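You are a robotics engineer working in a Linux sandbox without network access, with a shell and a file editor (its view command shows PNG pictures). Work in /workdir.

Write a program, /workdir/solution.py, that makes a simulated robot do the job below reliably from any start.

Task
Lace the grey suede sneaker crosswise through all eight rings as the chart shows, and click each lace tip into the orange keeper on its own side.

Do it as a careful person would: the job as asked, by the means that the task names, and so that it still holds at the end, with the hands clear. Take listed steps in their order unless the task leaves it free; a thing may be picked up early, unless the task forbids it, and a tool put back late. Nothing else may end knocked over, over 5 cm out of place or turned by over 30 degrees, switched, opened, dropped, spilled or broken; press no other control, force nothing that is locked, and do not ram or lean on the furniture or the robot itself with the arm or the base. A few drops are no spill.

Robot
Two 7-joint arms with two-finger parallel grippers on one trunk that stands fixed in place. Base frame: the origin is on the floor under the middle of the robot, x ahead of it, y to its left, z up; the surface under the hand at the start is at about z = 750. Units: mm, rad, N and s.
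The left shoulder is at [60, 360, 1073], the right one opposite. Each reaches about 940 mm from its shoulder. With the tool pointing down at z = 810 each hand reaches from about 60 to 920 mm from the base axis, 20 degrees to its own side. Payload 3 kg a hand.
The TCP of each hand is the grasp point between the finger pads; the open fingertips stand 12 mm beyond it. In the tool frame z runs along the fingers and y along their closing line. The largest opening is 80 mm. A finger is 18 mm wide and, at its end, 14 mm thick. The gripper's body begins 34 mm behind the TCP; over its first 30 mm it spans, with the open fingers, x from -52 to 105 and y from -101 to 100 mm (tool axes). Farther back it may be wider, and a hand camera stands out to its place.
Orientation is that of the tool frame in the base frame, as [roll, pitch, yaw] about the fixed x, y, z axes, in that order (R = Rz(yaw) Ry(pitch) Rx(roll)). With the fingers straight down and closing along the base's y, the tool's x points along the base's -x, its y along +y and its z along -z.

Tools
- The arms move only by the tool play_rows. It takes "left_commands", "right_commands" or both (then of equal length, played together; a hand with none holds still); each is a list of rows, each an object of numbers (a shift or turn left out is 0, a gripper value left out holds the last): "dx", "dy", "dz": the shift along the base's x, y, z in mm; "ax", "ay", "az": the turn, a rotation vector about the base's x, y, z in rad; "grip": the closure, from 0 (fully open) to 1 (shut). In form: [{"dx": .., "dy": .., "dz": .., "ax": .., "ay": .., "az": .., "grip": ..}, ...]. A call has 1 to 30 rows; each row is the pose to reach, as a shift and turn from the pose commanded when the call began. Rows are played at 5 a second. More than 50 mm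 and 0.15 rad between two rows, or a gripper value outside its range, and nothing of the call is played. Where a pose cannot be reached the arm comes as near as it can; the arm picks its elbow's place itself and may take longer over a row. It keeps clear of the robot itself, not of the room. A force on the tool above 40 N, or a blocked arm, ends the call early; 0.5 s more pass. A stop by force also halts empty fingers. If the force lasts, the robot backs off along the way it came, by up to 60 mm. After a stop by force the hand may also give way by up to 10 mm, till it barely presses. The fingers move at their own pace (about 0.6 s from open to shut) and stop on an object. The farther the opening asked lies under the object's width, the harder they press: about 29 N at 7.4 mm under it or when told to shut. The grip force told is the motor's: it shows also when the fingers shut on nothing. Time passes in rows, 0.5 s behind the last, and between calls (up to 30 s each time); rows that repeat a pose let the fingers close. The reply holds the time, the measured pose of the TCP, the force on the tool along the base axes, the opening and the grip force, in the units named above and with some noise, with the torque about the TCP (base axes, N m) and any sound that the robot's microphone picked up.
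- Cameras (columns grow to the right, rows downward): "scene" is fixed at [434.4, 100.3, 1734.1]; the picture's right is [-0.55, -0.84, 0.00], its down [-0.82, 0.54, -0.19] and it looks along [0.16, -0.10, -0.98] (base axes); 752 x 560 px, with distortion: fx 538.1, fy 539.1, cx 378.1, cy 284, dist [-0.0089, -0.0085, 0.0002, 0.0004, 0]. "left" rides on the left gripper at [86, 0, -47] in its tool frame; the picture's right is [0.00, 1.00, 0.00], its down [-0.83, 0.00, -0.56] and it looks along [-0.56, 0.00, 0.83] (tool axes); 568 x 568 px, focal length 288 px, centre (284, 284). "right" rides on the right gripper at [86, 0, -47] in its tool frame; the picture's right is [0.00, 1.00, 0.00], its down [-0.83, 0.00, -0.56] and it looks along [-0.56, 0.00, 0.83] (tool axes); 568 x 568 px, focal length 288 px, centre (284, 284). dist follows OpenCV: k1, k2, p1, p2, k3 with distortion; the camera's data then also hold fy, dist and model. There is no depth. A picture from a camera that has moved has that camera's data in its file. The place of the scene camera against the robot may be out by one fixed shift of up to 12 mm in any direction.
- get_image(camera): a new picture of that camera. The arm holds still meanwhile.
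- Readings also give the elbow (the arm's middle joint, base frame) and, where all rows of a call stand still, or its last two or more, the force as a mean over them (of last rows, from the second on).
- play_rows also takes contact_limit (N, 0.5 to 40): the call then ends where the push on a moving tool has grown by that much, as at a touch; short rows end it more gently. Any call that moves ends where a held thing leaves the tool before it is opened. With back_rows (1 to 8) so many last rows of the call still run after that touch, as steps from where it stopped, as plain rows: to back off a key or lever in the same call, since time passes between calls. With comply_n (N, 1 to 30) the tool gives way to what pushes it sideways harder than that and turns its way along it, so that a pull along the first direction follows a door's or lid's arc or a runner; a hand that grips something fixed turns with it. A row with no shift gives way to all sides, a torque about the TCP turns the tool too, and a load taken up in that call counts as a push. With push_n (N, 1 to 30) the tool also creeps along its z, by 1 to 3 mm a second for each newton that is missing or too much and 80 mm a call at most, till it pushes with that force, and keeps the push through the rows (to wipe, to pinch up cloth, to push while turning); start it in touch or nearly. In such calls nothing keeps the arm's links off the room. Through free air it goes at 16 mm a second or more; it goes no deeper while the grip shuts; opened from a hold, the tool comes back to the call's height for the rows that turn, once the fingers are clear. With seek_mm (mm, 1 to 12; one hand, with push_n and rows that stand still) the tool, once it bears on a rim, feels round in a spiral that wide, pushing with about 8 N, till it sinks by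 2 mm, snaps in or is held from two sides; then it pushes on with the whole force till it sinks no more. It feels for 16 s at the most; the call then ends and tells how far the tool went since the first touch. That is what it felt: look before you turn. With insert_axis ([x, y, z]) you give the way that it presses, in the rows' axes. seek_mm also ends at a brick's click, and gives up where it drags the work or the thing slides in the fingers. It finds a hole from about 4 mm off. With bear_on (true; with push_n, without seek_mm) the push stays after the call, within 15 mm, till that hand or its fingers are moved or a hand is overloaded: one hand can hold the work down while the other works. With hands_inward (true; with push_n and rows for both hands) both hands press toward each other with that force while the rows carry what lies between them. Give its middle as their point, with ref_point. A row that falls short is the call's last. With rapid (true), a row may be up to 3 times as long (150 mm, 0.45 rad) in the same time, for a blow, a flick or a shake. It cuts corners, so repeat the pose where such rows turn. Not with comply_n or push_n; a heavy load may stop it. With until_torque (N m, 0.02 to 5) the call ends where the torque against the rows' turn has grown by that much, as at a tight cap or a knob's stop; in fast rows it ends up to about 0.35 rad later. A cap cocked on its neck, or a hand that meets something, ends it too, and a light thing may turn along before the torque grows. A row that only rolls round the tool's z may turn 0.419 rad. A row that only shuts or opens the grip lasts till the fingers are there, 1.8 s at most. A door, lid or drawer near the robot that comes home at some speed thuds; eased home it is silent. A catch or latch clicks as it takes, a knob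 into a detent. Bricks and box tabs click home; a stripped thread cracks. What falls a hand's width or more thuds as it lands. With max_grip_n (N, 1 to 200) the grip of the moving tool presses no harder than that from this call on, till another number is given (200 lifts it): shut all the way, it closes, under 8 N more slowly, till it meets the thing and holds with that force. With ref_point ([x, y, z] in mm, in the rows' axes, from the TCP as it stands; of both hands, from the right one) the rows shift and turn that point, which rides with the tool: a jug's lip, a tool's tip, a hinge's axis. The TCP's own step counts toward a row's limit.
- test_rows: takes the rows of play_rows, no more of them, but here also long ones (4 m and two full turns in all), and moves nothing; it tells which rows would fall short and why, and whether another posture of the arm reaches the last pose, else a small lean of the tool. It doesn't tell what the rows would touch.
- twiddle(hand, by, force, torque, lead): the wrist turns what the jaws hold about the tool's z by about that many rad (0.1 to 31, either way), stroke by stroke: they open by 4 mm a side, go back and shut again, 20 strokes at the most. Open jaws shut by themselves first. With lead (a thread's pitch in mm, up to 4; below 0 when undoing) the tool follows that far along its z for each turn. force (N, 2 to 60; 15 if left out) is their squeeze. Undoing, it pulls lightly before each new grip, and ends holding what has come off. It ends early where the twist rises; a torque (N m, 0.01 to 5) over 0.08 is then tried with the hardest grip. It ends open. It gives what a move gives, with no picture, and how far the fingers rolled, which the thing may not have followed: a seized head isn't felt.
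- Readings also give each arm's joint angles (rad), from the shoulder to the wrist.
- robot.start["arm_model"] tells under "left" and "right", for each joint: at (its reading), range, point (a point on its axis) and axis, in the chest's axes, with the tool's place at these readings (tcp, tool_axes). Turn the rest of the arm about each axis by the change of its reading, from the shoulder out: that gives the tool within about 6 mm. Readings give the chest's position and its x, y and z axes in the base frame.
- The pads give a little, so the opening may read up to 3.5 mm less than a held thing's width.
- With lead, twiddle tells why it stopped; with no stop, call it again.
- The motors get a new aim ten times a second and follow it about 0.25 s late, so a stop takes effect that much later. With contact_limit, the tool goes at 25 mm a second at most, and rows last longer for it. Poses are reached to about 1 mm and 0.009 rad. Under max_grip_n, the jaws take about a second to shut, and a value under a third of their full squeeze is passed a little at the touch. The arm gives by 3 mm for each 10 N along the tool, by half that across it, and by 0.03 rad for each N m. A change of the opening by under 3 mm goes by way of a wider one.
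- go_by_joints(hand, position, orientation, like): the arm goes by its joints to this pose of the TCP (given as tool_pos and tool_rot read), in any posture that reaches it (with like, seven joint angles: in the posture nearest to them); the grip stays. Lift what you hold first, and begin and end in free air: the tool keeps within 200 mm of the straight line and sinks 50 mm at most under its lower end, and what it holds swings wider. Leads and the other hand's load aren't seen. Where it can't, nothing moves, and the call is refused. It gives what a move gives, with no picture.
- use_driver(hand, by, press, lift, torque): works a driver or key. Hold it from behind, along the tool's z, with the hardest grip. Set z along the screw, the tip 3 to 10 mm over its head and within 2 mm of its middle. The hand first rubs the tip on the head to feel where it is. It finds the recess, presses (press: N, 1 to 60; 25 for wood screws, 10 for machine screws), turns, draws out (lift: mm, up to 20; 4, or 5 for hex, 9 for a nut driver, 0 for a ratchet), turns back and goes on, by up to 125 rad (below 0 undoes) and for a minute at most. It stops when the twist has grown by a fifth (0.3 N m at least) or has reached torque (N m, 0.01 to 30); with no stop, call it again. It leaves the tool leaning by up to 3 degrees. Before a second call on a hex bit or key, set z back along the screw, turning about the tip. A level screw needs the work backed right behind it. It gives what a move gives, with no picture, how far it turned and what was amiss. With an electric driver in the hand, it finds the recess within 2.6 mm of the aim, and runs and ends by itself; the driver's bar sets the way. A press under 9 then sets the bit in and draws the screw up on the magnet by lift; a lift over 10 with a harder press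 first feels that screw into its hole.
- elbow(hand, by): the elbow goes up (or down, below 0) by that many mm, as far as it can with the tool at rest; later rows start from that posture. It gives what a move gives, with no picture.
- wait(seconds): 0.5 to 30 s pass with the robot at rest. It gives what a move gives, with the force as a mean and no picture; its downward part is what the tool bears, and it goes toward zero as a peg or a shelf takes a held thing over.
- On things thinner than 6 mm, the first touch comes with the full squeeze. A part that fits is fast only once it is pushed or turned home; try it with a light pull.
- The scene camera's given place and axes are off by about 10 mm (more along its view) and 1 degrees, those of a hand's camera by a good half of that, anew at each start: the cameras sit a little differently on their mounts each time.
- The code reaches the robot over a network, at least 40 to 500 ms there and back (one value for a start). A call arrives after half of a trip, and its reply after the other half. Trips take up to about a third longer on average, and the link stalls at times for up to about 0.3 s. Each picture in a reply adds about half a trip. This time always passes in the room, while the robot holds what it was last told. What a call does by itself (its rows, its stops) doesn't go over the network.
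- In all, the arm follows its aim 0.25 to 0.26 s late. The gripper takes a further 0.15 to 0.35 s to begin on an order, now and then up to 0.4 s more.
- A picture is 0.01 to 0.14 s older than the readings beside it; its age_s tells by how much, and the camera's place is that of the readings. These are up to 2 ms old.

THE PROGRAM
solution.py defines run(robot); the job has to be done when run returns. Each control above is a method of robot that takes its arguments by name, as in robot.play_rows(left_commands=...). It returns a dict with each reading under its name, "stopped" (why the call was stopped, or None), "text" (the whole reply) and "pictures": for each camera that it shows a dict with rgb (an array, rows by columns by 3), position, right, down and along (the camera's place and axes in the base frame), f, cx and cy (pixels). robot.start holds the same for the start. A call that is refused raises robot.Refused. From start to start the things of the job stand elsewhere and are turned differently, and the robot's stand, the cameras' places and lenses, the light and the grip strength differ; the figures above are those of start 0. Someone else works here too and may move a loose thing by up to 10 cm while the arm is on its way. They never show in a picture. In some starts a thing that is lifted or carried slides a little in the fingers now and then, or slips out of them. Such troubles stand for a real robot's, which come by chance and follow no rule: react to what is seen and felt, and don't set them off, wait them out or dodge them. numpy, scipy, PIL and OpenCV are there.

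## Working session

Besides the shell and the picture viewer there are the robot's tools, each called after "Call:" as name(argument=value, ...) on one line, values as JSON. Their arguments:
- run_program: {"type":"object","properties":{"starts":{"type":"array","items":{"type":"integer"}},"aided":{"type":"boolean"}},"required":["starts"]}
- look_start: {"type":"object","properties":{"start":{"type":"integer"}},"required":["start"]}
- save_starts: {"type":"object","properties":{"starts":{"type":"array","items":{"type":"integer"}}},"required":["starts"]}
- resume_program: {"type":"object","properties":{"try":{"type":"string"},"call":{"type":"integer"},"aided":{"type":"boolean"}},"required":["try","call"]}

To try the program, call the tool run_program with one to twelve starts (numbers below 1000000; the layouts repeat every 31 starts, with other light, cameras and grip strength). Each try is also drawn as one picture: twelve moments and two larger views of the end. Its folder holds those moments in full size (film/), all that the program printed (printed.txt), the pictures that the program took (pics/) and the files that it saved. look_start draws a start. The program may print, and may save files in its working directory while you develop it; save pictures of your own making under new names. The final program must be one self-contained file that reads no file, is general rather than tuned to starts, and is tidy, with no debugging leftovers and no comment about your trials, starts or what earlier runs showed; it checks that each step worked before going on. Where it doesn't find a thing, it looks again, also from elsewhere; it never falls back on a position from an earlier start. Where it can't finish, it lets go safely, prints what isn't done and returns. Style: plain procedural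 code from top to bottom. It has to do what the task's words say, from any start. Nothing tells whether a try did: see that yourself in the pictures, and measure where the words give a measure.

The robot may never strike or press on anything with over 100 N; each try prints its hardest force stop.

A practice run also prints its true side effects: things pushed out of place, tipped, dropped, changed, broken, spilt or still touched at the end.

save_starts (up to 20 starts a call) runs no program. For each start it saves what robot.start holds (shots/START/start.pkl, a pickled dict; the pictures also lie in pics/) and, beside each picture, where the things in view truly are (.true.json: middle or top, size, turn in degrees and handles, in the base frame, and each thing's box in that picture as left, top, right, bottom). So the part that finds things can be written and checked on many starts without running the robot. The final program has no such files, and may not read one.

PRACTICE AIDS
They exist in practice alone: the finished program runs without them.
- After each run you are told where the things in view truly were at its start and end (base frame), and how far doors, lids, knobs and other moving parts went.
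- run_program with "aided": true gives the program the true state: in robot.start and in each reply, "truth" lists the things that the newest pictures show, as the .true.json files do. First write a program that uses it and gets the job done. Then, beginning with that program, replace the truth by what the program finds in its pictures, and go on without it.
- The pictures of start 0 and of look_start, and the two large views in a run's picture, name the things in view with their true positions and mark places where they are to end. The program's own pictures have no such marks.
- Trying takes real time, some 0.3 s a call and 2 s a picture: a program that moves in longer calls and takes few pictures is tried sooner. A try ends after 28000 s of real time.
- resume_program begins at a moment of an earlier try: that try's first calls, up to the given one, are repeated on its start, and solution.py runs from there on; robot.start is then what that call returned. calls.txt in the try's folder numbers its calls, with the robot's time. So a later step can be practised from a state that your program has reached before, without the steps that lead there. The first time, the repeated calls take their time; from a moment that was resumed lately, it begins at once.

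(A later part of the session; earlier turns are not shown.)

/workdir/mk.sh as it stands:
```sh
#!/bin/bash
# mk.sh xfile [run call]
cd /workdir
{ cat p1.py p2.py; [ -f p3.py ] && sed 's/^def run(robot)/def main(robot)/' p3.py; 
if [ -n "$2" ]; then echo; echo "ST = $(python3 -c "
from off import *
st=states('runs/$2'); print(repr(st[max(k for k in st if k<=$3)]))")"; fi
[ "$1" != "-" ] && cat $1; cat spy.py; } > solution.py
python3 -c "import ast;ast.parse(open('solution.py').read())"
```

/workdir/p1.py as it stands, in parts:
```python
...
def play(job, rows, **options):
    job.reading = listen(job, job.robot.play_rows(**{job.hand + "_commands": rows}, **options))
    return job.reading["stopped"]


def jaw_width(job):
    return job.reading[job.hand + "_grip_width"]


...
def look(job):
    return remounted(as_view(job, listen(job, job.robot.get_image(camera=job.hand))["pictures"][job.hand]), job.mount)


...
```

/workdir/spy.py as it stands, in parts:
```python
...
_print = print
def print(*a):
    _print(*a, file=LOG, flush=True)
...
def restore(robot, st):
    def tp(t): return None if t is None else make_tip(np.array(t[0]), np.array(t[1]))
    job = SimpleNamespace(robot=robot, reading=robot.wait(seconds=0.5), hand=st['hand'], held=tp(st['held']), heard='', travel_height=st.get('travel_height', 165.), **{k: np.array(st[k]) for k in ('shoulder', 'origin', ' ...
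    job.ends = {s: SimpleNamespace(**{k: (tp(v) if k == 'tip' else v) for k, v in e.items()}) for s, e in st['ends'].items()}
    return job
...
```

```bash
cd /workdir && cat p3.py spy.py ev.py
```

```text
# ---------------------------------------------------------------- the job

def next_step(job, end):
    """Look at this end's tip and do the next thing that its place calls for."""
    unwind_shoulder(job)
    tip = find_tip(job, end)
    if end.entered and lies_in_ring(tip, end.rings + 1, -end.side):
        return draw_out(job, end)
    if end.entered and -end.side * tip.rear[1] > ROWS[0, 1]:
        count_ring(end, 1)
    end.entered = False
    laced = is_laced(end)
    grasp = plan_rear_grasp(job, tip, upright=laced) if end.misses < 2 else None
    if grasp is None:
        return shift_tip(job, end)
    if end.rings == 4 and not laced:
        parking = free_spot(job, end, row_point(4, end.side), free_length(end) - 60, in_hand(tip, *grasp[:2]), upright=True)
    grip_tip(job, end, *grasp)
    if end.drawn:
        position, axes = pose(job)
        travel(job, (brought_in_reach(job, np.r_[position[:2], 150.0], axes), axes), step=12)
    else:
        # The first end's long first loop would fall on the other end, so part of it waits for the next ring.
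        draw_slack(job, end, spare=140.0 if end.home == 1 and end.rings == 1 else 0.0)
        end.drawn = True
    if laced:
        click_in(job, end)
    elif end.rings == 4:
        lay_down(job, end, parking, run_in=60)
    else:
        put_through(job, end)


def let_go(job, end):
    """After a mishap: lay down a tip that is still held, or note where it has fallen, and rise clear."""
    job.reading = listen(job, job.robot.wait(seconds=1))
    if job.held is not None and has_tip(job):
        try:
            spot = free_spot(job, end, row_point(end.rings, end.side), 190, job.held, is_laced(end))
            lay_down(job, end, spot, run_in=70)
        except (Trouble, job.robot.Refused) as trouble:
            print(f"The tip could not be laid down: {trouble}.")
    if job.held is not None:
        release(job, end, 14)
        if not end.entered:
            below = np.r_[end.tip.middle[:2], shoe_height(end.tip.middle) + TIP_RADIUS]
            end.tip = make_tip(below + TIP_LENGTH / 2 * level(end.tip.axis), level(end.tip.axis))
    set_opening(job, 14)
    position, axes = pose(job)
    travel(job, (brought_in_reach(job, position - 30 * axes[:, 2], axes), axes), step=8, may_stop=True)


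def unfinished_end(job):
    """The left end is laced first; then the right end is laced and clicked in, and the left one last."""
    left, right = job.ends[1], job.ends[-1]
    return left if not is_laced(left) else right if not right.clicked else left if not left.clicked else None


def lace_shoe(job):
    job.ends = job.ends or {side: SimpleNamespace(home=side, side=side, rings=0, entered=False, drawn=True, clicked=False, misses=0,
                                      tip=make_tip(np.array([-158.0, side * 135, TIP_RADIUS]), -HEEL)) for side in (1, -1)}
    mishaps = 0
    for _ in range(70):
        end = unfinished_end(job)
        if end is None or mishaps > MISHAPS:
            break
        try:
            next_step(job, end)
            if unfinished_end(job) is None:
                check_keeper(job)
        except (Trouble, job.robot.Refused) as trouble:
            print(f"Trying again: {trouble}.")
            mishaps += 1
            try:
                let_go(job, end)
                measure_shoe(job)
            except (Trouble, job.robot.Refused) as trouble:
                print(f"While recovering: {trouble}.")


MISHAPS = 4
def run(robot):
    job = begin(robot)
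    calibrate(job)
    lace_shoe(job)
    park(job, job.hand)
    _print([(e.rings, e.clicked) for e in job.ends.values()])


# ======================= development logging =======================
import inspect, pickle, traceback, time
np.set_printoptions(precision=1, suppress=True, linewidth=220)
LOG = open('log.txt', 'w')
DEV = SimpleNamespace(n=0, job=None)
_print = print
def print(*a):
    _print(*a, file=LOG, flush=True)
def state():
    j = DEV.job
    def tp(t): return None if t is None else (t.nose.tolist(), t.axis.tolist())
    return dict(hand=j.hand, shoulder=j.shoulder.tolist(), origin=j.origin.tolist(), axes=j.axes.tolist(), mount=j.mount.tolist(), held=tp(j.held), travel_height=j.travel_height,
                ends={s: {k: (tp(v) if k == 'tip' else (v.item() if isinstance(v, np.generic) else v)) for k, v in vars(e).items()} for s, e in getattr(j, 'ends', {}).items()})
def restore(robot, st):
    def tp(t): return None if t is None else make_tip(np.array(t[0]), np.array(t[1]))
    job = SimpleNamespace(robot=robot, reading=robot.wait(seconds=0.5), hand=st['hand'], held=tp(st['held']), heard='', travel_height=st.get('travel_height', 165.), **{k: np.array(st[k]) for k in ('shoulder', 'origin', 'axes', 'mount')})
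    job.ends = {s: SimpleNamespace(**{k: (tp(v) if k == 'tip' else v) for k, v in e.items()}) for s, e in st['ends'].items()}
    return job
STATES = open('states.txt', 'w')
class Spy:
    def __init__(s, robot): s.r = robot; s.start = robot.start; s.Refused = robot.Refused
    def __getattr__(s, name):
        def call(**kw):
            names = []
            f = inspect.currentframe().f_back
            while f and f.f_code.co_name != 'run':
                if 'job' in f.f_locals: DEV.job = f.f_locals['job']
                if f.f_code.co_name not in ('play', 'travel', 'look', '<listcomp>', 'main', 'hop', 'next_step', 'lace_shoe'): names.append(f.f_code.co_name)
                f = f.f_back
            if DEV.job: _print(DEV.n, repr(state()), file=STATES, flush=True)
            r = getattr(s.r, name)(**kw); DEV.n += 1; j = DEV.job
            tag = '<'.join(names[:3])
            if name == 'get_image':
                tr = [((j.axes.T @ (np.array(t['centre']) - j.origin)).round().tolist(), t.get('tilt')) for t in r.get('truth') or [] if 'tip' in t['name']] if j else ''
                print(DEV.n, 'PIC', tag, tr)
            elif j and j.hand + '_tool_pos' in r:
                h = j.hand; p, R = pose(SimpleNamespace(**{**vars(j), 'reading': r}))
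                extra = [l for l in r['text'].split('\n') if l and not l.startswith(('left', 'right', 'chest', 'clock', 'stops so far'))]
                print(DEV.n, 't%.0f' % r['clock'], tag, 'p', p, 'az %.0f' % np.degrees(np.arctan2(R[1, 0], R[0, 0])), 'F', j.axes.T @ r[h + '_force'], 'w', r[h + '_grip_width'], 'g', r[h + '_gripper_force'], 'q %.1f,%.1f,%.1f,%.1f' % tuple(r[h + '_joint angles'][i] for i in (0, 1, 2, 6)), r['stopped'] or '', extra or '')
            return r
        return call
_settle = settle
def settle(job, position, axes, point=np.zeros(3), tolerance=0.7):
    _settle(job, position, axes, point, tolerance); p, R = pose(job)
    print('   settled', p + R @ point - position - axes @ point, np.degrees(Rotation.from_matrix(R @ axes.T).as_rotvec()))
_find_tip = find_tip
def find_tip(job, end):
    t = _find_tip(job, end); print('   TIP', end.home, 'rings', end.rings, 'nose', t.nose, 'mid', t.middle, 'axis', (t.axis * 100).round(), 'len %.1f' % t.length); return t
_grip_tip = grip_tip
def grip_tip(job, *a, **k):
    _grip_tip(job, *a, **k); print('   HELD', job.held.nose, (job.held.axis * 100).round())
def run(robot):
    try: main(Spy(robot))
    except Exception:
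        _print(traceback.format_exc()[-120:]); print(traceback.format_exc())
    _print('calls', DEV.n, 'cpu %.0f' % time.process_time())
_draw_slack = draw_slack
def draw_slack(job, end, **a):
    r = _draw_slack(job, end, **a); p, R = pose(job)
    print('   DRAWN', end.rings, 'len %.0f' % np.linalg.norm(p + R @ job.held.rear - row_point(end.rings, end.side)))
    return r
import sys,re
# events only
for run in sys.argv[1:]:
    print('==',run); n=0; out=[]; last=None
    for l in open(f'runs/{run}/log.txt'):
        l=re.sub(r'\s+',' ',l.strip()).replace('[ ','[').replace(' ]',']')
        m=re.match(r'(\d+) (\S+) (\S*)',l)
        if m:
            n=int(m[1]); tag=m[3].split('<')[0]
            if 'stopped in' in l and 'left the tool' not in l:
                p=[round(float(x)) for x in re.search(r'p \[(.*?)\]',l)[1].split()]; hard='at 40 N (' in l
                if hard or not(tag in('grip_tip','lay_down') and p[2]<(14 if tag=='grip_tip' else 19) or tag=='draw_slack'): out.append(f"{n}:{tag[:6]}!{'40N' if hard else ''}({','.join(map(str,p))})")
            h=re.search(r"heard: ([^']*)",l)
            if h: out.append(f'{n}:{h[1]}')
            if tag=='free_spot' and 'shift_tip' in m[3] and m[2]=='PIC' or m[2]=='PIC' and m[3].startswith('free_spot<shift'): out.append('SHIFT')
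        elif l.startswith('TIP'):
            m=re.match(r'TIP (\S+) rings (\d) nose \[(.*?)\]',l); p=[round(float(x)) for x in m[3].split()]
            ring=p[2]>60 and 34<abs(p[1])<52
            t=f"{'A' if m[1]=='1' else 'B'}{m[2]}"+('r' if ring else f"({p[0]},{p[1]}{','+str(p[2]) if abs(p[2]-2)>3 else ''})")
            out.append(t if ring and '-n' not in sys.argv else f'{n}:{t}')
        elif l.startswith('DRAWN'):
            d=int(l.split()[-1])-(0,536,465,394,323)[int(l.split()[1])]
            if abs(d)>6 and abs(d+146)>4: out.append('len%+d'%d)
        elif l.startswith('shoe') and float(l.split()[-1])>2.5: out.append('shoe'+l.split()[-1])
        elif l.startswith(('Trying','While','The tip','Not done')) or l.startswith('unseen') and '[]' not in l or 'Error' in l: out.append(f"**{n}:{l.replace('Trying again: ','')[:50]}**")
    print(' '.join(out))
```

Call:
run_program(starts=[0,12,7,25,3,9], aided=true)

```text
start 0: the program ran to its end; ended at 700 s after 391 calls; force stops 0; side effects: none; picture: runs/022_start0/film.png
truly, at the start (base frame, mm): white shoelace middle [752.0, 16.0, 757.0]; brass lace tip middle [714.0, 116.0, 753.0], turned -153.0 degrees; white shoelace middle [534.0, -96.0, 757.0]; brass lace tip middle [474.0, -7.0, 753.0], turned -153.0 degrees; grey suede sneaker middle [639.0, -31.0, 812.0], turned -153.0 degrees; lacing chart middle [812.0, -266.0, 892.0], turned -125.0 degrees
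truly, at the end (base frame, mm): white shoelace middle [673.0, 34.0, 803.0]; brass lace tip middle [770.0, 223.0, 753.0], turned -19.0 degrees; white shoelace middle [553.0, -41.0, 767.0]; brass lace tip middle [629.0, 47.0, 819.0], turned 143.0 degrees
truly, parts that move: brown card box lid flap turns from 90 (shut) to 0 (open) degrees: 0 at the start, 0 to 0 on the way, 0 at the end; brown card box lid turns from 90 (shut) to 0 (open) degrees: 0 at the start, 0 to 0 on the way, 0 at the end; brown card box right lid wing turns from 90 (shut) to 0 (open) degrees: 0 at the start, 0 to 0 on the way, 0 at the end; brown card box left lid wing turns from 90 (shut) to 0 (open) degrees: 0 at the start, 0 to 0 on the way, 0 at the end; brown card box back wall turns from 90 (shut) to 0 (open) degrees: -0 at the start, -0 to -0 on the way, -0 at the end; brown card box left back ear turns from 90 (shut) to 0 (open) degrees: 0 at the start, 0 to 0 on the way, 0 at the end; brown card box right back ear turns from 90 (shut) to 0 (open) degrees: 0 at the start, 0 to 0 on the way, 0 at the end; brown card box right side turns from 90 (shut) to 0 (open) degrees: 0 at the start, 0 to 0 on the way, 0 at the end
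[(4, False), (0, False)]
calls 391 cpu 7

start 12: the program ran to its end; ended at 1329 s after 635 calls; force stops 1, the hardest at 40 N; side effects: none; picture: runs/022_start12/film.png
truly, at the start (base frame, mm): white shoelace middle [736.0, -109.0, 757.0]; brass lace tip middle [706.0, -6.0, 753.0], turned -157.0 degrees; white shoelace middle [510.0, -204.0, 757.0]; brass lace tip middle [457.0, -110.0, 753.0], turned -157.0 degrees; grey suede sneaker middle [619.0, -147.0, 812.0], turned -157.0 degrees
truly, at the end (base frame, mm): white shoelace middle [650.0, -151.0, 828.0]; brass lace tip middle [656.0, -185.0, 883.0], turned 153.0 degrees; white shoelace middle [615.0, -164.0, 830.0]; brass lace tip middle [631.0, -193.0, 883.0], turned -133.0 degrees
truly, parts that move: brown card box lid flap turns from 90 (shut) to 0 (open) degrees: 0 at the start, 0 to 0 on the way, 0 at the end; brown card box lid turns from 90 (shut) to 0 (open) degrees: 0 at the start, 0 to 0 on the way, 0 at the end; brown card box left lid wing turns from 90 (shut) to 0 (open) degrees: 0 at the start, 0 to 0 on the way, 0 at the end; brown card box right lid wing turns from 90 (shut) to 0 (open) degrees: 0 at the start, 0 to 0 on the way, 0 at the end; brown card box back wall turns from 90 (shut) to 0 (open) degrees: -0 at the start, -0 to -0 on the way, -0 at the end; brown card box left back ear turns from 90 (shut) to 0 (open) degrees: 0 at the start, 0 to 0 on the way, 0 at the end; brown card box right back ear turns from 90 (shut) to 0 (open) degrees: 0 at the start, 0 to 0 on the way, 0 at the end; brown card box right side turns from 90 (shut) to 0 (open) degrees: 0 at the start, 0 to 0 on the way, 0 at the end
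[(4, True), (4, True)]
calls 635 cpu 9

start 7: the program ran to its end; ended at 1314 s after 710 calls; force stops 1, the hardest at 40 N; side effects: none; picture: runs/022_start7/film.png
truly, at the start (base frame, mm): white shoelace middle [712.0, -110.0, 757.0]; brass lace tip middle [637.0, -34.0, 753.0], turned -129.0 degrees; white shoelace middle [559.0, -302.0, 757.0]; brass lace tip middle [468.0, -245.0, 753.0], turned -129.0 degrees; grey suede sneaker middle [628.0, -200.0, 812.0], turned -129.0 degrees
truly, at the end (base frame, mm): white shoelace middle [662.0, -114.0, 811.0]; brass lace tip middle [781.0, 102.0, 753.0], turned -27.0 degrees; white shoelace middle [620.0, -221.0, 828.0]; brass lace tip middle [653.0, -237.0, 883.0], turned -171.0 degrees
truly, parts that move: brown card box lid flap turns from 90 (shut) to 0 (open) degrees: 0 at the start, 0 to 0 on the way, 0 at the end; brown card box right lid wing turns from 90 (shut) to 0 (open) degrees: 0 at the start, 0 to 0 on the way, 0 at the end; brown card box lid turns from 90 (shut) to 0 (open) degrees: 0 at the start, 0 to 0 on the way, 0 at the end; brown card box left lid wing turns from 90 (shut) to 0 (open) degrees: 0 at the start, 0 to 0 on the way, 0 at the end; brown card box right back ear turns from 90 (shut) to 0 (open) degrees: 0 at the start, 0 to 0 on the way, 0 at the end; brown card box back wall turns from 90 (shut) to 0 (open) degrees: -0 at the start, -0 to -0 on the way, -0 at the end
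[(4, False), (4, True)]
calls 710 cpu 12

start 25: the program ran to its end; ended at 862 s after 400 calls; force stops 0; side effects: none; picture: runs/022_start25/film.png
truly, at the start (base frame, mm): white shoelace middle [807.0, -174.0, 757.0]; brass lace tip middle [777.0, -71.0, 753.0], turned -157.0 degrees; white shoelace middle [581.0, -270.0, 757.0]; brass lace tip middle [528.0, -177.0, 753.0], turned -157.0 degrees; grey suede sneaker middle [690.0, -213.0, 812.0], turned -157.0 degrees
truly, at the end (base frame, mm): white shoelace middle [721.0, -131.0, 811.0]; brass lace tip middle [793.0, 85.0, 753.0], turned -19.0 degrees; white shoelace middle [668.0, -169.0, 781.0]; brass lace tip middle [862.0, -81.0, 753.0], turned 150.0 degrees
truly, parts that move: brown card box lid flap turns from 90 (shut) to 0 (open) degrees: 0 at the start, 0 to 0 on the way, 0 at the end; brown card box lid turns from 90 (shut) to 0 (open) degrees: 0 at the start, 0 to 0 on the way, 0 at the end; brown card box left lid wing turns from 90 (shut) to 0 (open) degrees: 0 at the start, 0 to 0 on the way, 0 at the end; brown card box right lid wing turns from 90 (shut) to 0 (open) degrees: 0 at the start, 0 to 0 on the way, 0 at the end; brown card box right back ear turns from 90 (shut) to 0 (open) degrees: 0 at the start, 0 to 0 on the way, 0 at the end; brown card box back wall turns from 90 (shut) to 0 (open) degrees: -0 at the start, -0 to -0 on the way, -0 at the end
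[(4, False), (1, False)]
calls 400 cpu 7

start 3: the program ran to its end; ended at 1264 s after 621 calls; force stops 0; side effects: none; picture: runs/022_start3/film.png
truly, at the start (base frame, mm): white shoelace middle [754.0, 68.0, 757.0]; brass lace tip middle [674.0, 139.0, 753.0], turned -125.0 degrees; white shoelace middle [614.0, -134.0, 757.0]; brass lace tip middle [519.0, -83.0, 753.0], turned -125.0 degrees; grey suede sneaker middle [676.0, -27.0, 812.0], turned -125.0 degrees
truly, at the end (base frame, mm): white shoelace middle [686.0, -20.0, 829.0]; brass lace tip middle [718.0, -48.0, 883.0], turned -35.0 degrees; white shoelace middle [657.0, -50.0, 832.0]; brass lace tip middle [705.0, -70.0, 883.0], turned -149.0 degrees
truly, parts that move: brown card box lid flap turns from 90 (shut) to 0 (open) degrees: 0 at the start, 0 to 0 on the way, 0 at the end; brown card box right lid wing turns from 90 (shut) to 0 (open) degrees: 0 at the start, 0 to 0 on the way, 0 at the end; brown card box lid turns from 90 (shut) to 0 (open) degrees: 0 at the start, 0 to 0 on the way, 0 at the end; brown card box left lid wing turns from 90 (shut) to 0 (open) degrees: 0 at the start, 0 to 0 on the way, 0 at the end; brown card box right back ear turns from 90 (shut) to 0 (open) degrees: 0 at the start, 0 to 0 on the way, 0 at the end; brown card box back wall turns from 90 (shut) to 0 (open) degrees: -0 at the start, -0 to -0 on the way, -0 at the end; brown card box left back ear turns from 90 (shut) to 0 (open) degrees: 0 at the start, 0 to 0 on the way, 0 at the end
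[(4, True), (4, True)]
calls 621 cpu 9

start 9: the program ran to its end; ended at 1252 s after 683 calls; force stops 3, the hardest at 46 N; side effects: none; picture: runs/022_start9/film.png
truly, at the start (base frame, mm): white shoelace middle [793.0, 112.0, 757.0]; brass lace tip middle [716.0, 186.0, 753.0], turned -127.0 degrees; white shoelace middle [645.0, -84.0, 757.0]; brass lace tip middle [552.0, -29.0, 753.0], turned -127.0 degrees; grey suede sneaker middle [711.0, 20.0, 812.0], turned -127.0 degrees
truly, at the end (base frame, mm): white shoelace middle [727.0, 59.0, 801.0]; brass lace tip middle [763.0, 59.0, 753.0], turned 84.0 degrees; white shoelace middle [702.0, 3.0, 831.0]; brass lace tip middle [743.0, -20.0, 883.0], turned -117.0 degrees
truly, parts that move: brown card box lid flap turns from 90 (shut) to 0 (open) degrees: 0 at the start, 0 to 0 on the way, 0 at the end; brown card box right lid wing turns from 90 (shut) to 0 (open) degrees: 0 at the start, 0 to 0 on the way, 0 at the end; brown card box lid turns from 90 (shut) to 0 (open) degrees: 0 at the start, 0 to 0 on the way, 0 at the end; brown card box left lid wing turns from 90 (shut) to 0 (open) degrees: 0 at the start, 0 to 0 on the way, 0 at the end; brown card box back wall turns from 90 (shut) to 0 (open) degrees: -0 at the start, -0 to -0 on the way, -0 at the end; brown card box right back ear turns from 90 (shut) to 0 (open) degrees: 0 at the start, 0 to 0 on the way, 0 at the end
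[(4, False), (4, True)]
calls 683 cpu 10
```

```bash
cd /workdir && python3 ev.py 022_start0 022_start12 022_start7 022_start25 022_start3 022_start9
```

```text
== 022_start0
21:A0(-157,135) 27:lower_!(-125,135,13) A0r 72:A1(-102,-213) 79:lower_!(-101,-181,13) A1r 130:A2(-77,166) 136:lower_!(-68,134,13) 153:push_n!(-55,-15,111) A2r 184:A3(-20,-156) 190:lower_!(-21,-124,13) A3r 257:A4(-61,174) 266:lower_!(-61,142,13) 282:B0(-157,-135) 288:lower_!(-125,-135,13) 303:push_n!(-111,5,95) 304:push_n!(-110,10,96) B0r SHIFT 322:lower_!(-122,24,99) **322:something is in the way of the fingers.** B0r SHIFT 338:lower_!(-123,22,99) **338:something is in the way of the fingers.** B0r SHIFT 353:lower_!(-123,22,99) **353:something is in the way of the fingers.** B0r SHIFT 369:lower_!(-122,22,100) **369:something is in the way of the fingers.** B0r SHIFT 385:lower_!(-123,20,99) **385:something is in the way of the fingers.**
== 022_start12
21:A0(-158,135) 25:lower_!(-124,135,13) 37:push_n!(-109,-6,97) A0r 61:set_op!40N(-102,-212,13) 70:A1(-102,-212) 75:lower_!(-103,-180,13) 94:push_n!(-86,4,105) 95:push_n!(-84,8,104) A1r 116:draw_o!(-71,63,100) 118:draw_o!(-70,60,100) 120:draw_o!(-72,60,102) 134:A2(-107,166) 139:lower_!(-101,134,13) A2r 179:draw_o!(-45,-61,111) 181:draw_o!(-44,-58,110) 183:draw_o!(-47,-58,112) 197:A3(-20,-160) 202:lower_!(-34,-128,13) A3r 256:A4(-113,150) 263:lower_!(-93,124,13) 281:B0(-157,-135) 286:lower_!(-124,-136,13) shoe2.7 301:push_n!(-111,-2,98) B0r 331:lower_!(-103,43,84) 335:draw_o!(-99,54,90) 337:draw_o!(-94,64,93) 339:draw_o!(-100,56,93) 341:draw_o!(-96,66,89) 355:B1(-167,142) 358:lower_!(-155,113,13) 360:lower_!(-156,112,13) shoe4.5 B1r 398:draw_o!(-71,-54,99) 400:draw_o!(-67,-66,104) 414:B2(-77,-162,6) 419:lower_!(-77,-129,13) shoe7.3 440:push_n!(-57,6,112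) 441:push_n!(-57,6,112) 442:push_n!(-57,7,113) B2r 487:B3(-133,144) 490:lower_!(-117,116,13) 492:lower_!(-116,116,13) B3r 529:draw_o!(-22,-46,114) 531:draw_o!(-17,-56,116) 533:draw_o!(-22,-55,116) 547:B4(-24,-159) 554:lower_!(-21,-127,13) 576:B4(-102,-301) shoe2.9 595:snap 609:A4(-326,181) 612:lower_!(-298,168,15) 614:lower_!(-298,168,15) 630:click_!(-9,22,143) 630:snap
== 022_start7
22:A0(-158,135) 27:lower_!(-124,135,13) A0r 74:A1(-101,-211) 80:lower_!40N(-100,-179,13) A1r 131:A2(-76,161) 136:lower_!(-78,127,13) 155:push_n!(-57,-10,113) A2r 202:A3(-35,-161) 207:lower_!(-46,-130,13) A3r 261:A4(-24,160) 269:lower_!(-27,127,13) 286:B0(-157,-135) 290:lower_!(-124,-136,12) B0r 357:B1(-136,165) SHIFT 363:lower_!(-132,161,13) 377:B1(-45,204) 384:lower_!(-56,172,12) B1r 451:B2(-58,-159) 455:lower_!(-55,-126,13) B2r 508:B3(-21,168) 513:lower_!(-24,135,13) B3r 567:B4(-25,-163) 576:lower_!(-23,-130,13) 596:B4(-184,-210) 602:lower_!(-174,-181,14) 613:snap 623:A4(-116,349) **623:a lace tip lies where the hand cannot take it.** 638:A4(-116,349) **638:a lace tip lies where the hand cannot take it.** shoe5.4 shoe5.6 **662:While recovering: the keeper could not be measured** 667:A4(-116,348) **667:a lace tip lies where the hand cannot take it.** 680:A4(-116,348) **680:a lace tip lies where the hand cannot take it.** 691:A4(-116,348) **691:a lace tip lies where the hand cannot take it.** shoe5.3
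== 022_start25
22:A0(-157,135) SHIFT 33:lower_!(-152,135,12) 52:A0(-236,164) 57:lower_!(-220,135,13) A0r 99:A1(-100,-214) 104:lower_!(-101,-181,12) A1r 152:A2(-78,165) 156:lower_!(-77,132,12) A2r 204:A3(-23,-160) 209:lower_!(-31,-129,12) A3r 262:A4(-36,165) 269:lower_!(-34,132,12) 287:B0(-158,-135) 291:lower_!(-125,-134,13) shoe3.2 B0r 349:B1(-112,222) **349:a lace tip lies where the hand cannot take it.** 360:B1(-112,222) **360:a lace tip lies where the hand cannot take it.** 371:B1(-112,222) **371:a lace tip lies where the hand cannot take it.** 382:B1(-112,222) **382:a lace tip lies where the hand cannot take it.** 393:B1(-112,222) **393:a lace tip lies where the hand cannot take it.**
== 022_start3
21:A0(-158,135) 27:lower_!(-125,134,12) A0r 58:draw_o!(-96,-58,89) 60:draw_o!(-95,-63,91) 74:A1(-100,-213) A1r 130:A2(-75,165) A2r 191:A3(-27,-158) A3r 252:A4(-22,159) 261:lower_!(-19,126,12) len-10 279:B0(-160,-132) 285:lower_!(-127,-132,12) B0r 331:B1(-114,159) B1r 374:lower_!(-77,-41,96) 378:draw_o!(-72,-53,100) 380:draw_o!(-69,-61,101) 382:draw_o!(-74,-58,102) 396:B2(-78,-161) 403:lower_!(-83,-129,12) shoe9.5 B2r 454:B3(-8,155) 462:lower_!(-16,123,12) B3r 504:draw_o!(-21,-52,116) 518:B4(-22,-156) len-8 548:B4(-253,-161) 555:lower_!(-227,-146,14) shoe4.7 565:click_!(-4,-22,156) 568:click_!(-4,-19,156) 573:click_!(-7,-21,155) 579:click_!(-3,-25,156) 581:click_!(-7,-20,155) 586:snap 596:A4(-123,333) 616:snap
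== 022_start9
21:A0(-157,135) 28:lower_!(-124,136,12) A0r 69:A1(-103,-212) 75:lower_!(-103,-179,13) **87:the tip has slid in the fingers.** 108:A1(-102,-234) 113:lower_!(-103,-201,13) A1r 160:A2(-76,162) 166:lower_!(-76,129,12) A2r 216:A3(-22,-156) 221:lower_!(-26,-123,13) A3r 282:A4(-46,173) 290:lower_!(-46,140,13) 306:B0(-158,-134) shoe3.7 B0r 357:B1(-144,157) 363:lower_!(-135,126,13) B1r 415:B2(-77,-156) 419:lower_!(-77,-123,13) B2r 472:B3(-50,161) 479:lower_!(-55,130,12) B3r 532:B4(-27,-160) 540:lower_!(-20,-128,13) len-9 566:B4(-220,-247) 573:lower_!(-199,-226,14) shoe3.2 585:snap 595:A4(-214,298) 601:lower_!(-201,271,14) **613:the keeper is not where it was.** 619:lay_do!(-46,130,96) 621:lay_do!(-46,120,95) 623:lay_do!(-44,110,104) 625:lay_do!(-42,104,108) 627:lay_do!(-42,104,107) 661:tips_n!(-9,70,123) **661:the arm was stopped: stopped in row 5 (left hand):** 669:tips_n!40N(-6,63,137) **669:the arm was stopped: stopped in row 4 (left hand):** 677:tips_n!40N(-8,60,138) **677:the arm was stopped: stopped in row 4 (left hand):**
```

```bash
cd /workdir && cat brief.py mp.py | head -60; python3 brief.py 022_start0 296 324
```

```text
import sys,re
run=sys.argv[1]; lo=int(sys.argv[2]) if len(sys.argv)>2 else 0; hi=int(sys.argv[3]) if len(sys.argv)>3 else 9999; full=len(sys.argv)>4
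n=0; truth=''
for l in open(f'runs/{run}/log.txt'):
    l=re.sub(r'\s+',' ',l.strip()).replace('[ ','[').replace(' ]',']')
    m=re.match(r'(\d+) (\S+) (.*)',l)
    if m: n=int(m[1])
    if not lo<=n<=hi or l.startswith(('settled','File','~','^','Traceback','draw ')): continue
    if m and m[2]=='PIC':
        truth=l[l.find('['):].replace('.0','').replace(', ',' ')
        if full: print(n,'PIC',truth)
        continue
    if m:
        f=re.search(r'F \[(.*?)\]',l); F=max(abs(float(x)) for x in f[1].split())
        if not(full and 'settle<' not in l or F>2.2 or 'stopped' in l or 'heard' in l): continue
        l=re.sub(r'<lace_step|<find_tip|<grip_tip|<draw_slack| q7? \S+','',l); l=re.sub(r'stopped in row (\d+) \(\w+ hand\): (.{22}).*',r'STOP\1 \2',l)
        print(l[:150])
    elif not full and l.startswith(('HELD',)): pass
    else: print(n,re.sub(r' mid \[.*?\]','',l)[:110], truth if l.startswith('TIP') and '-t' in sys.argv else '')
import sys
from off import *
# mp.py cols scale crop run:n ...
cols=int(sys.argv[1]); sc=float(sys.argv[2]); crop=sys.argv[3]; ims=[]
for a in sys.argv[4:]:
    r,s,n=a.split(':'); run=f'runs/{r}_start{s}'
    ns=[int(l.split()[0]) for l in open(f'{run}/log.txt') if ' PIC ' in l[:10]]; n=min(ns,key=lambda k:abs(k-int(n)))
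    im=cv2.imread(pic_file(run,n))
    if crop!='-': c=list(map(int,crop.split(','))); im=im[c[1]:c[3],c[0]:c[2]]
    im=(255*(im/255.)**0.7).astype(np.uint8)
    im=cv2.resize(im,None,fx=sc,fy=sc,interpolation=cv2.INTER_CUBIC if sc>1 else cv2.INTER_AREA); cv2.putText(im,f'{s}:{n}',(4,18),0,.6,(0,255,255),2); ims.append(im)
h=max(i.shape[0] for i in ims); w=max(i.shape[1] for i in ims)
out=np.zeros((h*-(-len(ims)//cols),w*cols,3),np.uint8)
for k,i in enumerate(ims): out[k//cols*h:k//cols*h+i.shape[0],k%cols*w:k%cols*w+i.shape[1]]=i
cv2.imwrite('/tmp/m.png',out)
296 shoe [0.7 0.1 0.] -0.22 0.9 
298 hold 2.75 
303 t525 push_nose<put_through p [-110.8 5.1 95.4] az 80 F [-0.4 0.7 -0.9] w 4.5 g 28.9 STOP8 the force on the tool 
304 t527 push_nose<put_through p [-109.9 9.9 95.6] az 80 F [1.2 0.6 0.6] w 4.1 g 28.7 STOP5 the force on the tool 
314 TIP -1 rings 0 nose [-117.6 44. 62.4] axis [-8. 92. -38.] len 35.7 
322 t555 lower_fingers p [-122.4 23.8 99.3] az 95 F [-0.4 -0.5 -0.4] w 11.7 g 0.0 STOP4 the force on the tool 
322 Trying again: something is in the way of the fingers. 
```

```bash
cd /workdir && python3 brief.py 022_start0 298 314 f; python3 mp.py 3 0.9 - 022:0:298 022:0:308 022:0:314
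```

```text
298 PIC [([-210 233 3] 90) ([-116 9 102] 77)]
298 hold 2.75 
299 t519 put_through p [-118.3 -6.6 115.8] az 87 F [0.2 -0.9 -0.1] w 4.6 g 7.2
300 t521 put_through p [-112.1 -4.7 100.7] az 80 F [-0.4 0.2 -1.1] w 4.6 g 7.5
303 t525 push_nose<put_through p [-110.8 5.1 95.4] az 80 F [-0.4 0.7 -0.9] w 4.5 g 28.9 STOP8 the force on the tool 
304 t527 push_nose<put_through p [-109.9 9.9 95.6] az 80 F [1.2 0.6 0.6] w 4.1 g 28.7 STOP5 the force on the tool 
305 t528 set_opening<release<put_through p [-109.8 9.8 95.5] az 80 F [0.9 -0.4 0.8] w 9.1 g 0.1
306 t530 put_through p [-115.9 17.4 120.4] az 80 F [-0.5 -1.1 -0.2] w 9.1 g 0.1
307 t532 tips_near p [-139.4 4.7 131.1] az 80 F [-0.3 -0.6 0.5] w 9.1 g 0.1
308 PIC [([-210 233 3] 90) ([-117 27 69] 69)]
309 t534 tips_near p [-79.5 -7.6 130.7] az 80 F [0.1 0.5 1.2] w 9.1 g 0.0
310 PIC [([-210 233 3] 90) ([-117 27 69] 69)]
311 t535 tips_near p [-82.8 6.8 133.2] az 96 F [0.3 0.5 -1.] w 9.1 g 0.1
312 PIC [([-210 233 3] 90) ([-117 27 69] 69)]
313 t537 tips_near p [-143.1 -0.8 116.8] az 96 F [0.4 0.8 0.1] w 9.1 g 0.1
314 PIC [([-210 233 3] 90) ([-117 27 69] 69)]
314 TIP -1 rings 0 nose [-117.6 44. 62.4] axis [-8. 92. -38.] len 35.7 
```

View /tmp/m.png

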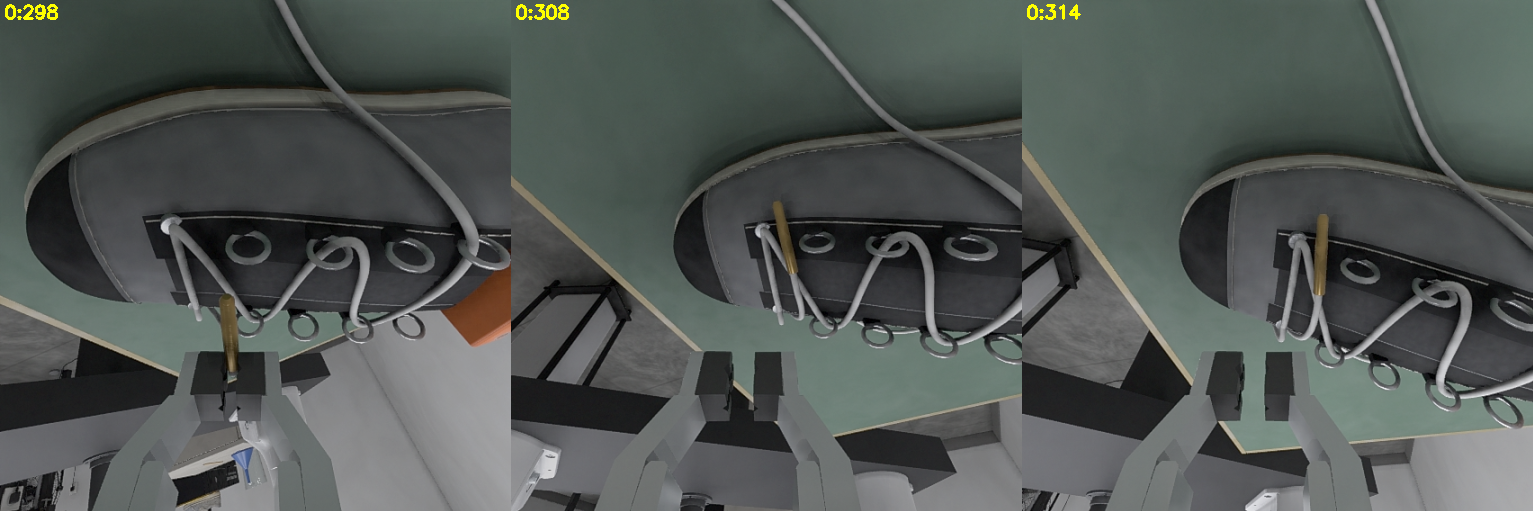

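```bash
cd /workdir && sed -n '/^286 /,/^304 /p' runs/022_start0/log.txt | cut -c1-190; grep -n "" runs/022_start0/calls.txt | sed -n 288,296p | cut -c1-250
```

```text
286 t498 lower_fingers<grip_tip<grip_tip p [-125.3 -135.1   12.9] az -156 F [-0.7  0.4 -0.1] w 30.2 g 0.1 q 1.1,0.6,-0.3,-0.3  
287 t499 set_opening<grip_tip<grip_tip p [-125.3 -135.1   12.9] az -156 F [ 0.1  0.  -0.2] w 11.1 g 0.1 q 1.1,0.6,-0.3,-0.3  
288 t500 lower_fingers<grip_tip<grip_tip p [-124.7 -134.7   12.7] az -156 F [ 0.  -0.8  1.3] w 11.1 g 0.0 q 1.1,0.6,-0.3,-0.3 stopped in row 2 (left hand): the force on the tool changed by a
289 t502 grip_tip<grip_tip p [-124.7 -134.7   12.7] az -156 F [0.4 0.  0.1] w 4.6 g 7.8 q 1.1,0.6,-0.3,-0.3  
290 t502 grip_tip<grip_tip p [-124.7 -134.7   12.7] az -156 F [-0.4  0.  -1.4] w 4.6 g 7.1 q 1.1,0.6,-0.3,-0.3  
291 t504 grip_tip<grip_tip p [-124.7 -134.7   12.7] az -156 F [-0.1  0.9  0.6] w 4.6 g 7.8 q 1.1,0.6,-0.3,-0.3  
292 t504 grip_tip<grip_tip p [-124.7 -134.7   12.7] az -156 F [ 0.1 -0.4  0.2] w 4.6 g 7.3 q 1.1,0.6,-0.3,-0.3  
   HELD [32.9  0.  10.1] [100.   0.  -0.]
293 t508  p [-124.5 -135.   149.5] az -156 F [-0.8  0.9  0.5] w 4.6 g 7.2 q 1.2,0.3,-0.5,-0.1  
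294 t512 put_through p [-125.2 -148.6  215.4] az 87 F [0.2 0.4 0. ] w 4.6 g 7.1 q 1.0,0.2,-0.2,-2.0  
295 t514 survey_shoe<put_through p [-83.1 -61.2 204.2] az 87 F [ 0.8  0.  -0.4] w 4.6 g 7.7 q 0.9,0.4,-0.3,-2.2  
296 PIC survey_shoe<put_through [([-210.0, 233.0, 3.0], 90), ([-82.0, -43.0, 194.0], 91)]
   shoe [0.7 0.1 0. ] -0.22 0.9
297 t518 put_through p [-119.9   -5.8  115.9] az 87 F [-0.5 -0.5  0.2] w 4.6 g 7.5 q 0.6,0.5,-0.1,-2.7  
298 PIC put_through [([-210.0, 233.0, 3.0], 90), ([-116.0, 9.0, 102.0], 77)]
hold 2.75
299 t519 put_through p [-118.3   -6.6  115.8] az 87 F [ 0.2 -0.9 -0.1] w 4.6 g 7.2 q 0.6,0.5,-0.1,-2.7  
300 t521 put_through p [-112.1   -4.7  100.7] az 80 F [-0.4  0.2 -1.1] w 4.6 g 7.5 q 0.6,0.6,-0.1,-2.8  
301 t522 settle<settle<put_through p [-111.2   -6.7   99.5] az 80 F [ 0.2 -0.1 -1.1] w 4.6 g 7.3 q 0.6,0.6,-0.1,-2.8  
302 t523 settle<settle<put_through p [-112.4   -6.2   99.6] az 80 F [0.3 0.1 0.7] w 4.6 g 7.2 q 0.6,0.6,-0.1,-2.8  
   settled [0.  0.1 0.2] [-0.   0.  -0.1]
303 t525 push_nose<put_through p [-110.8    5.1   95.4] az 80 F [-0.4  0.7 -0.9] w 4.5 g 28.9 q 0.5,0.6,-0.1,-2.8 stopped in row 8 (left hand): the force on the tool changed by as much as wa
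304 t527 push_nose<put_through p [-109.9    9.9   95.6] az 80 F [1.2 0.6 0.6] w 4.1 g 28.7 q 0.5,0.6,-0.1,-2.8 stopped in row 5 (left hand): the force on the tool changed by as much as was a
288:288 499.9 s play_rows
289:289 501.5 s play_rows
290:290 502.5 s play_rows
291:291 503.5 s play_rows
292:292 504.4 s play_rows
293:293 507.6 s play_rows
294:294 511.8 s play_rows
295:295 514.0 s play_rows
296:296 514.1 s get_image
```

```bash
cd /workdir && cat > /tmp/g.py <<'E'
import sys,re
for run in sys.argv[1:]:
    L=[re.sub(r'\s+',' ',l) for l in open(f'runs/{run}/log.txt')]
    seq=[];out=[]
    for i,l in enumerate(L):
        m=re.match(r'(\d+) t\S+ (\S+) .* w (\S+) g (\S+)',l)
        if m and m[2]=='grip_tip' or m and m[2].startswith('grip_tip<'):
            if float(m[3])<7: seq.append((m[1],m[3],m[4]))
        if 'HELD' in l:
            nxt=next((re.search(r' g (\S+)',x)[1] for x in L[i+1:] if ' g ' in x),'')
            if len(seq)>2 or float(seq[-1][2])<25 or float(nxt)<25: out.append(f"{seq[0][0]}:"+','.join(f'{w}/{g}' for _,w,g in seq)+'>'+nxt)
            seq=[]
    print(run,' '.join(out))
E
python3 /tmp/g.py 022_start{0,12,7,25,3,9}
```

```text
022_start0 28:4.5/9.8,4.5/9.5,4.5/9.1,4.5/9.7>9.5 289:4.6/7.8,4.6/7.1,4.6/7.8,4.6/7.3>7.2
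022_start12 264:4.4/7.6,4.4/7.3,4.4/6.9,4.4/6.7>7.6 361:4.5/7.9,4.5/8.1,4.5/8.1,4.5/8.0>8.3 555:4.6/8.1,4.5/8.1,4.5/8.7,4.5/8.8>8.2
022_start7 137:4.6/7.2,4.6/7.0,4.6/7.4,4.6/7.6>33.0 244:4.3/11.5,4.3/11.7,4.3/11.5,4.3/11.7>11.7 292:4.5/9.3,4.5/9.6,4.5/8.7,4.5/9.7>9.4 330:4.1/6.1,4.1/5.8,4.1/5.9,4.1/5.8>6.8 514:4.4/7.7,4.4/7.9,4.4/7.5,4.4/7.2>7.6
022_start25 241:4.1/8.3,4.1/7.9,4.1/7.5,4.1/8.7>9.1
022_start3 81:4.6/15.0,4.6/14.6,4.6/14.8,4.6/14.4>15.0 200:4.8/8.0,4.8/8.5,4.8/8.0,4.8/7.9>8.4 338:4.6/9.4,4.6/8.9,4.6/8.2,4.6/8.5>8.6 463:4.7/10.6,4.7/10.6,4.7/10.3,4.7/10.0>42.8
022_start9 398:5.0/5.7,5.0/5.4,5.0/5.5,5.0/5.2>5.7 455:4.9/9.4,4.9/8.7,4.9/9.3,4.9/8.9>8.7 515:4.5/14.4,4.2/13.8,4.2/14.2,4.2/14.7>13.6 541:4.3/9.1,4.3/9.5,4.3/9.5,4.3/8.9>10.1
```

```bash
cd /workdir && cat x6.py | head -20; cat > x7.py <<'E'


def main(robot):
    job = restore(robot, ST)
    def show(tag): _print(tag, jaw_width(job), job.reading[job.hand + "_gripper_force"])
    show('start')
    play(job, [{"grip": 0.99}] * 2); show('0.99')
    play(job, [{"grip": 1.0}] * 2); show('1.0')
    look(job)
E
./mk.sh x7.py 022_start0 31; sed -n '/^27 /,/^33 /p' runs/022_start0/log.txt | cut -c1-150
```

```text
def main(robot):
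    job = restore(robot, ST)
    def show():
        _print(pose(job)[0], np.round(job.reading['right_joint angles'], 2).tolist(), job.reading['right_elbow'])
    show()
    _print(np.round(robot.start['arm_model']['right']['range'], 2).tolist() if 'arm_model' in robot.start else '')
    p, R = pose(job)
    for v in (190, 215, 240):
        d = job.axes @ (np.array([-103, v, 40]) - p); t = job.axes @ Rotation.from_matrix(hand_axes(LEFT) @ R.T).as_rotvec()
        r = robot.test_rows(right_commands=[dict(zip(("dx", "dy", "dz", "ax", "ay", "az"), map(float, np.r_[d, t])))])
        _print(v, r['text'][:400])
    for v in (170, 190, 210, 230):
        try: travel(job, (np.array([-103, v, 70.]), hand_axes(LEFT)), step=6, contact_limit=3.5, may_stop=True)
        except Trouble as t: _print(t)
        show()
    _print([l for l in job.reading['text'].split('\n') if not l.startswith(('left', 'right', 'chest'))])
27 t36 lower_fingers<grip_tip<grip_tip p [-124.7  134.8   12.9] az 157 F [-0.8  0.8 -0.3] w 10.6 g 0.0 q 0.2,1.0,0.3,-1.0 stopped in row 3 (left hand)
28 t38 grip_tip<grip_tip p [-124.7  134.8   12.8] az 157 F [0.1 0.  0.1] w 4.5 g 9.8 q 0.2,1.0,0.3,-1.0  
29 t39 grip_tip<grip_tip p [-124.7  134.8   12.9] az 157 F [-1.1  0.2  0.1] w 4.5 g 9.5 q 0.2,1.0,0.3,-1.0  
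30 t40 grip_tip<grip_tip p [-124.7  134.8   12.9] az 157 F [-0.1 -0.7  0.2] w 4.5 g 9.1 q 0.2,1.0,0.3,-1.0  
31 t41 grip_tip<grip_tip p [-124.7  134.8   12.9] az 157 F [ 0.1 -0.9 -0.9] w 4.5 g 9.7 q 0.2,1.0,0.3,-1.0  
   HELD [32.8  0.  10.3] [100.  -0.   1.]
32 t44  p [-124.1  134.9  149.9] az 157 F [ 0.2 -0.3  0.1] w 4.5 g 9.5 q 0.1,0.7,0.3,-1.0  
33 t48 put_through p [-125.7  149.4  215.4] az -87 F [-0.6 -0.5  0.1] w 4.5 g 9.2 q 0.4,0.6,-0.0,0.9  
```

Call:
resume_program(try="022_start0", call=31, aided=true)

```text
start 0: the program ran to its end; ended at 54 s after 4 calls; force stops 0; side effects: lace tip left is still touched; picture: runs/023_start0/film.png
truly, at the start (base frame, mm): white shoelace middle [752.0, 16.0, 757.0]; brass lace tip middle [714.0, 116.0, 753.0], turned -153.0 degrees; white shoelace middle [534.0, -96.0, 757.0]; brass lace tip middle [474.0, -7.0, 753.0], turned -153.0 degrees; grey suede sneaker middle [639.0, -31.0, 812.0], turned -153.0 degrees; lacing chart middle [812.0, -266.0, 892.0], turned -125.0 degrees
truly, at the end (base frame, mm): white shoelace middle [752.0, 16.0, 757.0]; brass lace tip middle [720.0, 119.0, 753.0], turned -176.0 degrees; white shoelace middle [534.0, -96.0, 757.0]; brass lace tip middle [474.0, -7.0, 753.0], turned -153.0 degrees; grey suede sneaker middle [639.0, -31.0, 812.0], turned -153.0 degrees; brown card box lid flap middle [884.0, 254.0, 751.0], turned to 0.0 degrees (shut 90.0, open 0.0); brown card box lid middle [948.0, 318.0, 751.0], turned to 0.0 degrees (shut 90.0, open 0.0); brown card box right lid wing middle [875.0, 387.0, 751.0], turned to 0.0 degrees (shut 90.0, open 0.0); brown card box left lid wing middle [1017.0, 245.0, 751.0], turned to 0.0 degrees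 (shut 90.0, open 0.0); lacing chart middle [812.0, -266.0, 892.0], turned -125.0 degrees; brown card box back wall middle [1015.0, 386.0, 751.0], turned to -0.0 degrees (shut 90.0, open 0.0); brown card box right back ear middle [938.0, 464.0, 751.0], turned to 0.0 degrees (shut 90.0, open 0.0); brown card box left back ear middle [1094.0, 308.0, 751.0], turned to 0.0 degrees (shut 90.0, open 0.0)
truly, parts that move: brown card box lid flap turns from 90 (shut) to 0 (open) degrees: 0 at the start, 0 to 0 on the way, 0 at the end; brown card box lid turns from 90 (shut) to 0 (open) degrees: 0 at the start, 0 to 0 on the way, 0 at the end; brown card box right lid wing turns from 90 (shut) to 0 (open) degrees: 0 at the start, 0 to 0 on the way, 0 at the end; brown card box left lid wing turns from 90 (shut) to 0 (open) degrees: 0 at the start, 0 to 0 on the way, 0 at the end; brown card box back wall turns from 90 (shut) to 0 (open) degrees: -0 at the start, -0 to -0 on the way, -0 at the end; brown card box left back ear turns from 90 (shut) to 0 (open) degrees: 0 at the start, 0 to 0 on the way, 0 at the end; brown card box right back ear turns from 90 (shut) to 0 (open) degrees: 0 at the start, 0 to 0 on the way, 0 at the end
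start 4.4 9.3
0.99 4.4 10.0
1.0 4.4 9.2
calls 4 cpu 0
```

```bash
cd /workdir && cat > x7.py <<'E'


def main(robot):
    job = restore(robot, ST)
    def show(tag): _print(tag, jaw_width(job), job.reading[job.hand + "_gripper_force"], '%.1f' % job.reading['clock'])
    show('start')
    play(job, [{"grip": 1.0}], max_grip_n=25); show('25')
    play(job, [{"grip": 1.0}], max_grip_n=200); show('200')
    play(job, [{"grip": 0.955}]); show('0.955')
    play(job, [{"grip": 1.0}]); show('1.0')
    play(job, [{"grip": 0.92}]); show('0.92')
    play(job, [{"grip": 1.0}]); show('1.0')
    _print(job.reading['text'][-300:])
E
./mk.sh x7.py 022_start0 31
```

```text
(no output)
```

Call:
resume_program(try="022_start0", call=31)

```text
start 0: the program ran to its end; ended at 48 s after 7 calls; force stops 0; side effects: lace tip left is still touched; ring lace left is still touched; picture: runs/024_start0/film.png
truly, at the start (base frame, mm): white shoelace middle [752.0, 16.0, 757.0]; brass lace tip middle [714.0, 116.0, 753.0], turned -153.0 degrees; white shoelace middle [534.0, -96.0, 757.0]; brass lace tip middle [474.0, -7.0, 753.0], turned -153.0 degrees; grey suede sneaker middle [639.0, -31.0, 812.0], turned -153.0 degrees; lacing chart middle [812.0, -266.0, 892.0], turned -125.0 degrees
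truly, at the end (base frame, mm): white shoelace middle [752.0, 16.0, 757.0]; brass lace tip middle [720.0, 119.0, 753.0], turned -176.0 degrees; white shoelace middle [534.0, -96.0, 757.0]; brass lace tip middle [474.0, -7.0, 753.0], turned -153.0 degrees; grey suede sneaker middle [639.0, -31.0, 812.0], turned -153.0 degrees; brown card box lid flap middle [884.0, 254.0, 751.0], turned to 0.0 degrees (shut 90.0, open 0.0); brown card box lid middle [948.0, 318.0, 751.0], turned to 0.0 degrees (shut 90.0, open 0.0); brown card box right lid wing middle [875.0, 387.0, 751.0], turned to 0.0 degrees (shut 90.0, open 0.0); brown card box left lid wing middle [1017.0, 245.0, 751.0], turned to 0.0 degrees (shut 90.0, open 0.0); lacing chart middle [812.0, -266.0, 892.0], turned -125.0 degrees; brown card box back wall middle [1015.0, 386.0, 751.0], turned to -0.0 degrees (shut 90.0, open 0.0); brown card box right back ear middle [938.0, 464.0, 751.0], turned to 0.0 degrees (shut 90.0, open 0.0); brown card box left back ear middle [1094.0, 308.0, 751.0], turned to 0.0 degrees (shut 90.0, open 0.0)
truly, parts that move: brown card box lid flap turns from 90 (shut) to 0 (open) degrees: 0 at the start, 0 to 0 on the way, 0 at the end; brown card box lid turns from 90 (shut) to 0 (open) degrees: 0 at the start, 0 to 0 on the way, 0 at the end; brown card box right lid wing turns from 90 (shut) to 0 (open) degrees: 0 at the start, 0 to 0 on the way, 0 at the end; brown card box left lid wing turns from 90 (shut) to 0 (open) degrees: 0 at the start, 0 to 0 on the way, 0 at the end; brown card box back wall turns from 90 (shut) to 0 (open) degrees: -0 at the start, -0 to -0 on the way, -0 at the end; brown card box right back ear turns from 90 (shut) to 0 (open) degrees: 0 at the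 start, 0 to 0 on the way, 0 at the end; brown card box left back ear turns from 90 (shut) to 0 (open) degrees: 0 at the start, 0 to 0 on the way, 0 at the end
start 4.4 9.3 41.9
25 4.5 28.9 43.2
200 4.5 29.1 44.0
0.955 4.5 28.4 44.7
1.0 4.5 28.9 45.5
0.92 6.4 0.0 46.8
1.0 4.3 29.0 48.0

right_gripper_force: 0.1
right_joint angles: [-0.136, -0.836, -0.297, 2.552, -0.222, 1.408, -0.3]
right_elbow: [-123.6, -358.8, 1342.9]
left joints allow a turn about the tool's z of: [2.967, -3.491]
chest position: [0.1, -0.1, 1073.0]
chest axes: [[1.0, 0.0, 0.0], [0.0, 1.0, 0.0], [0.0, 0.0, 1.0]]
calls 7 cpu 0
```

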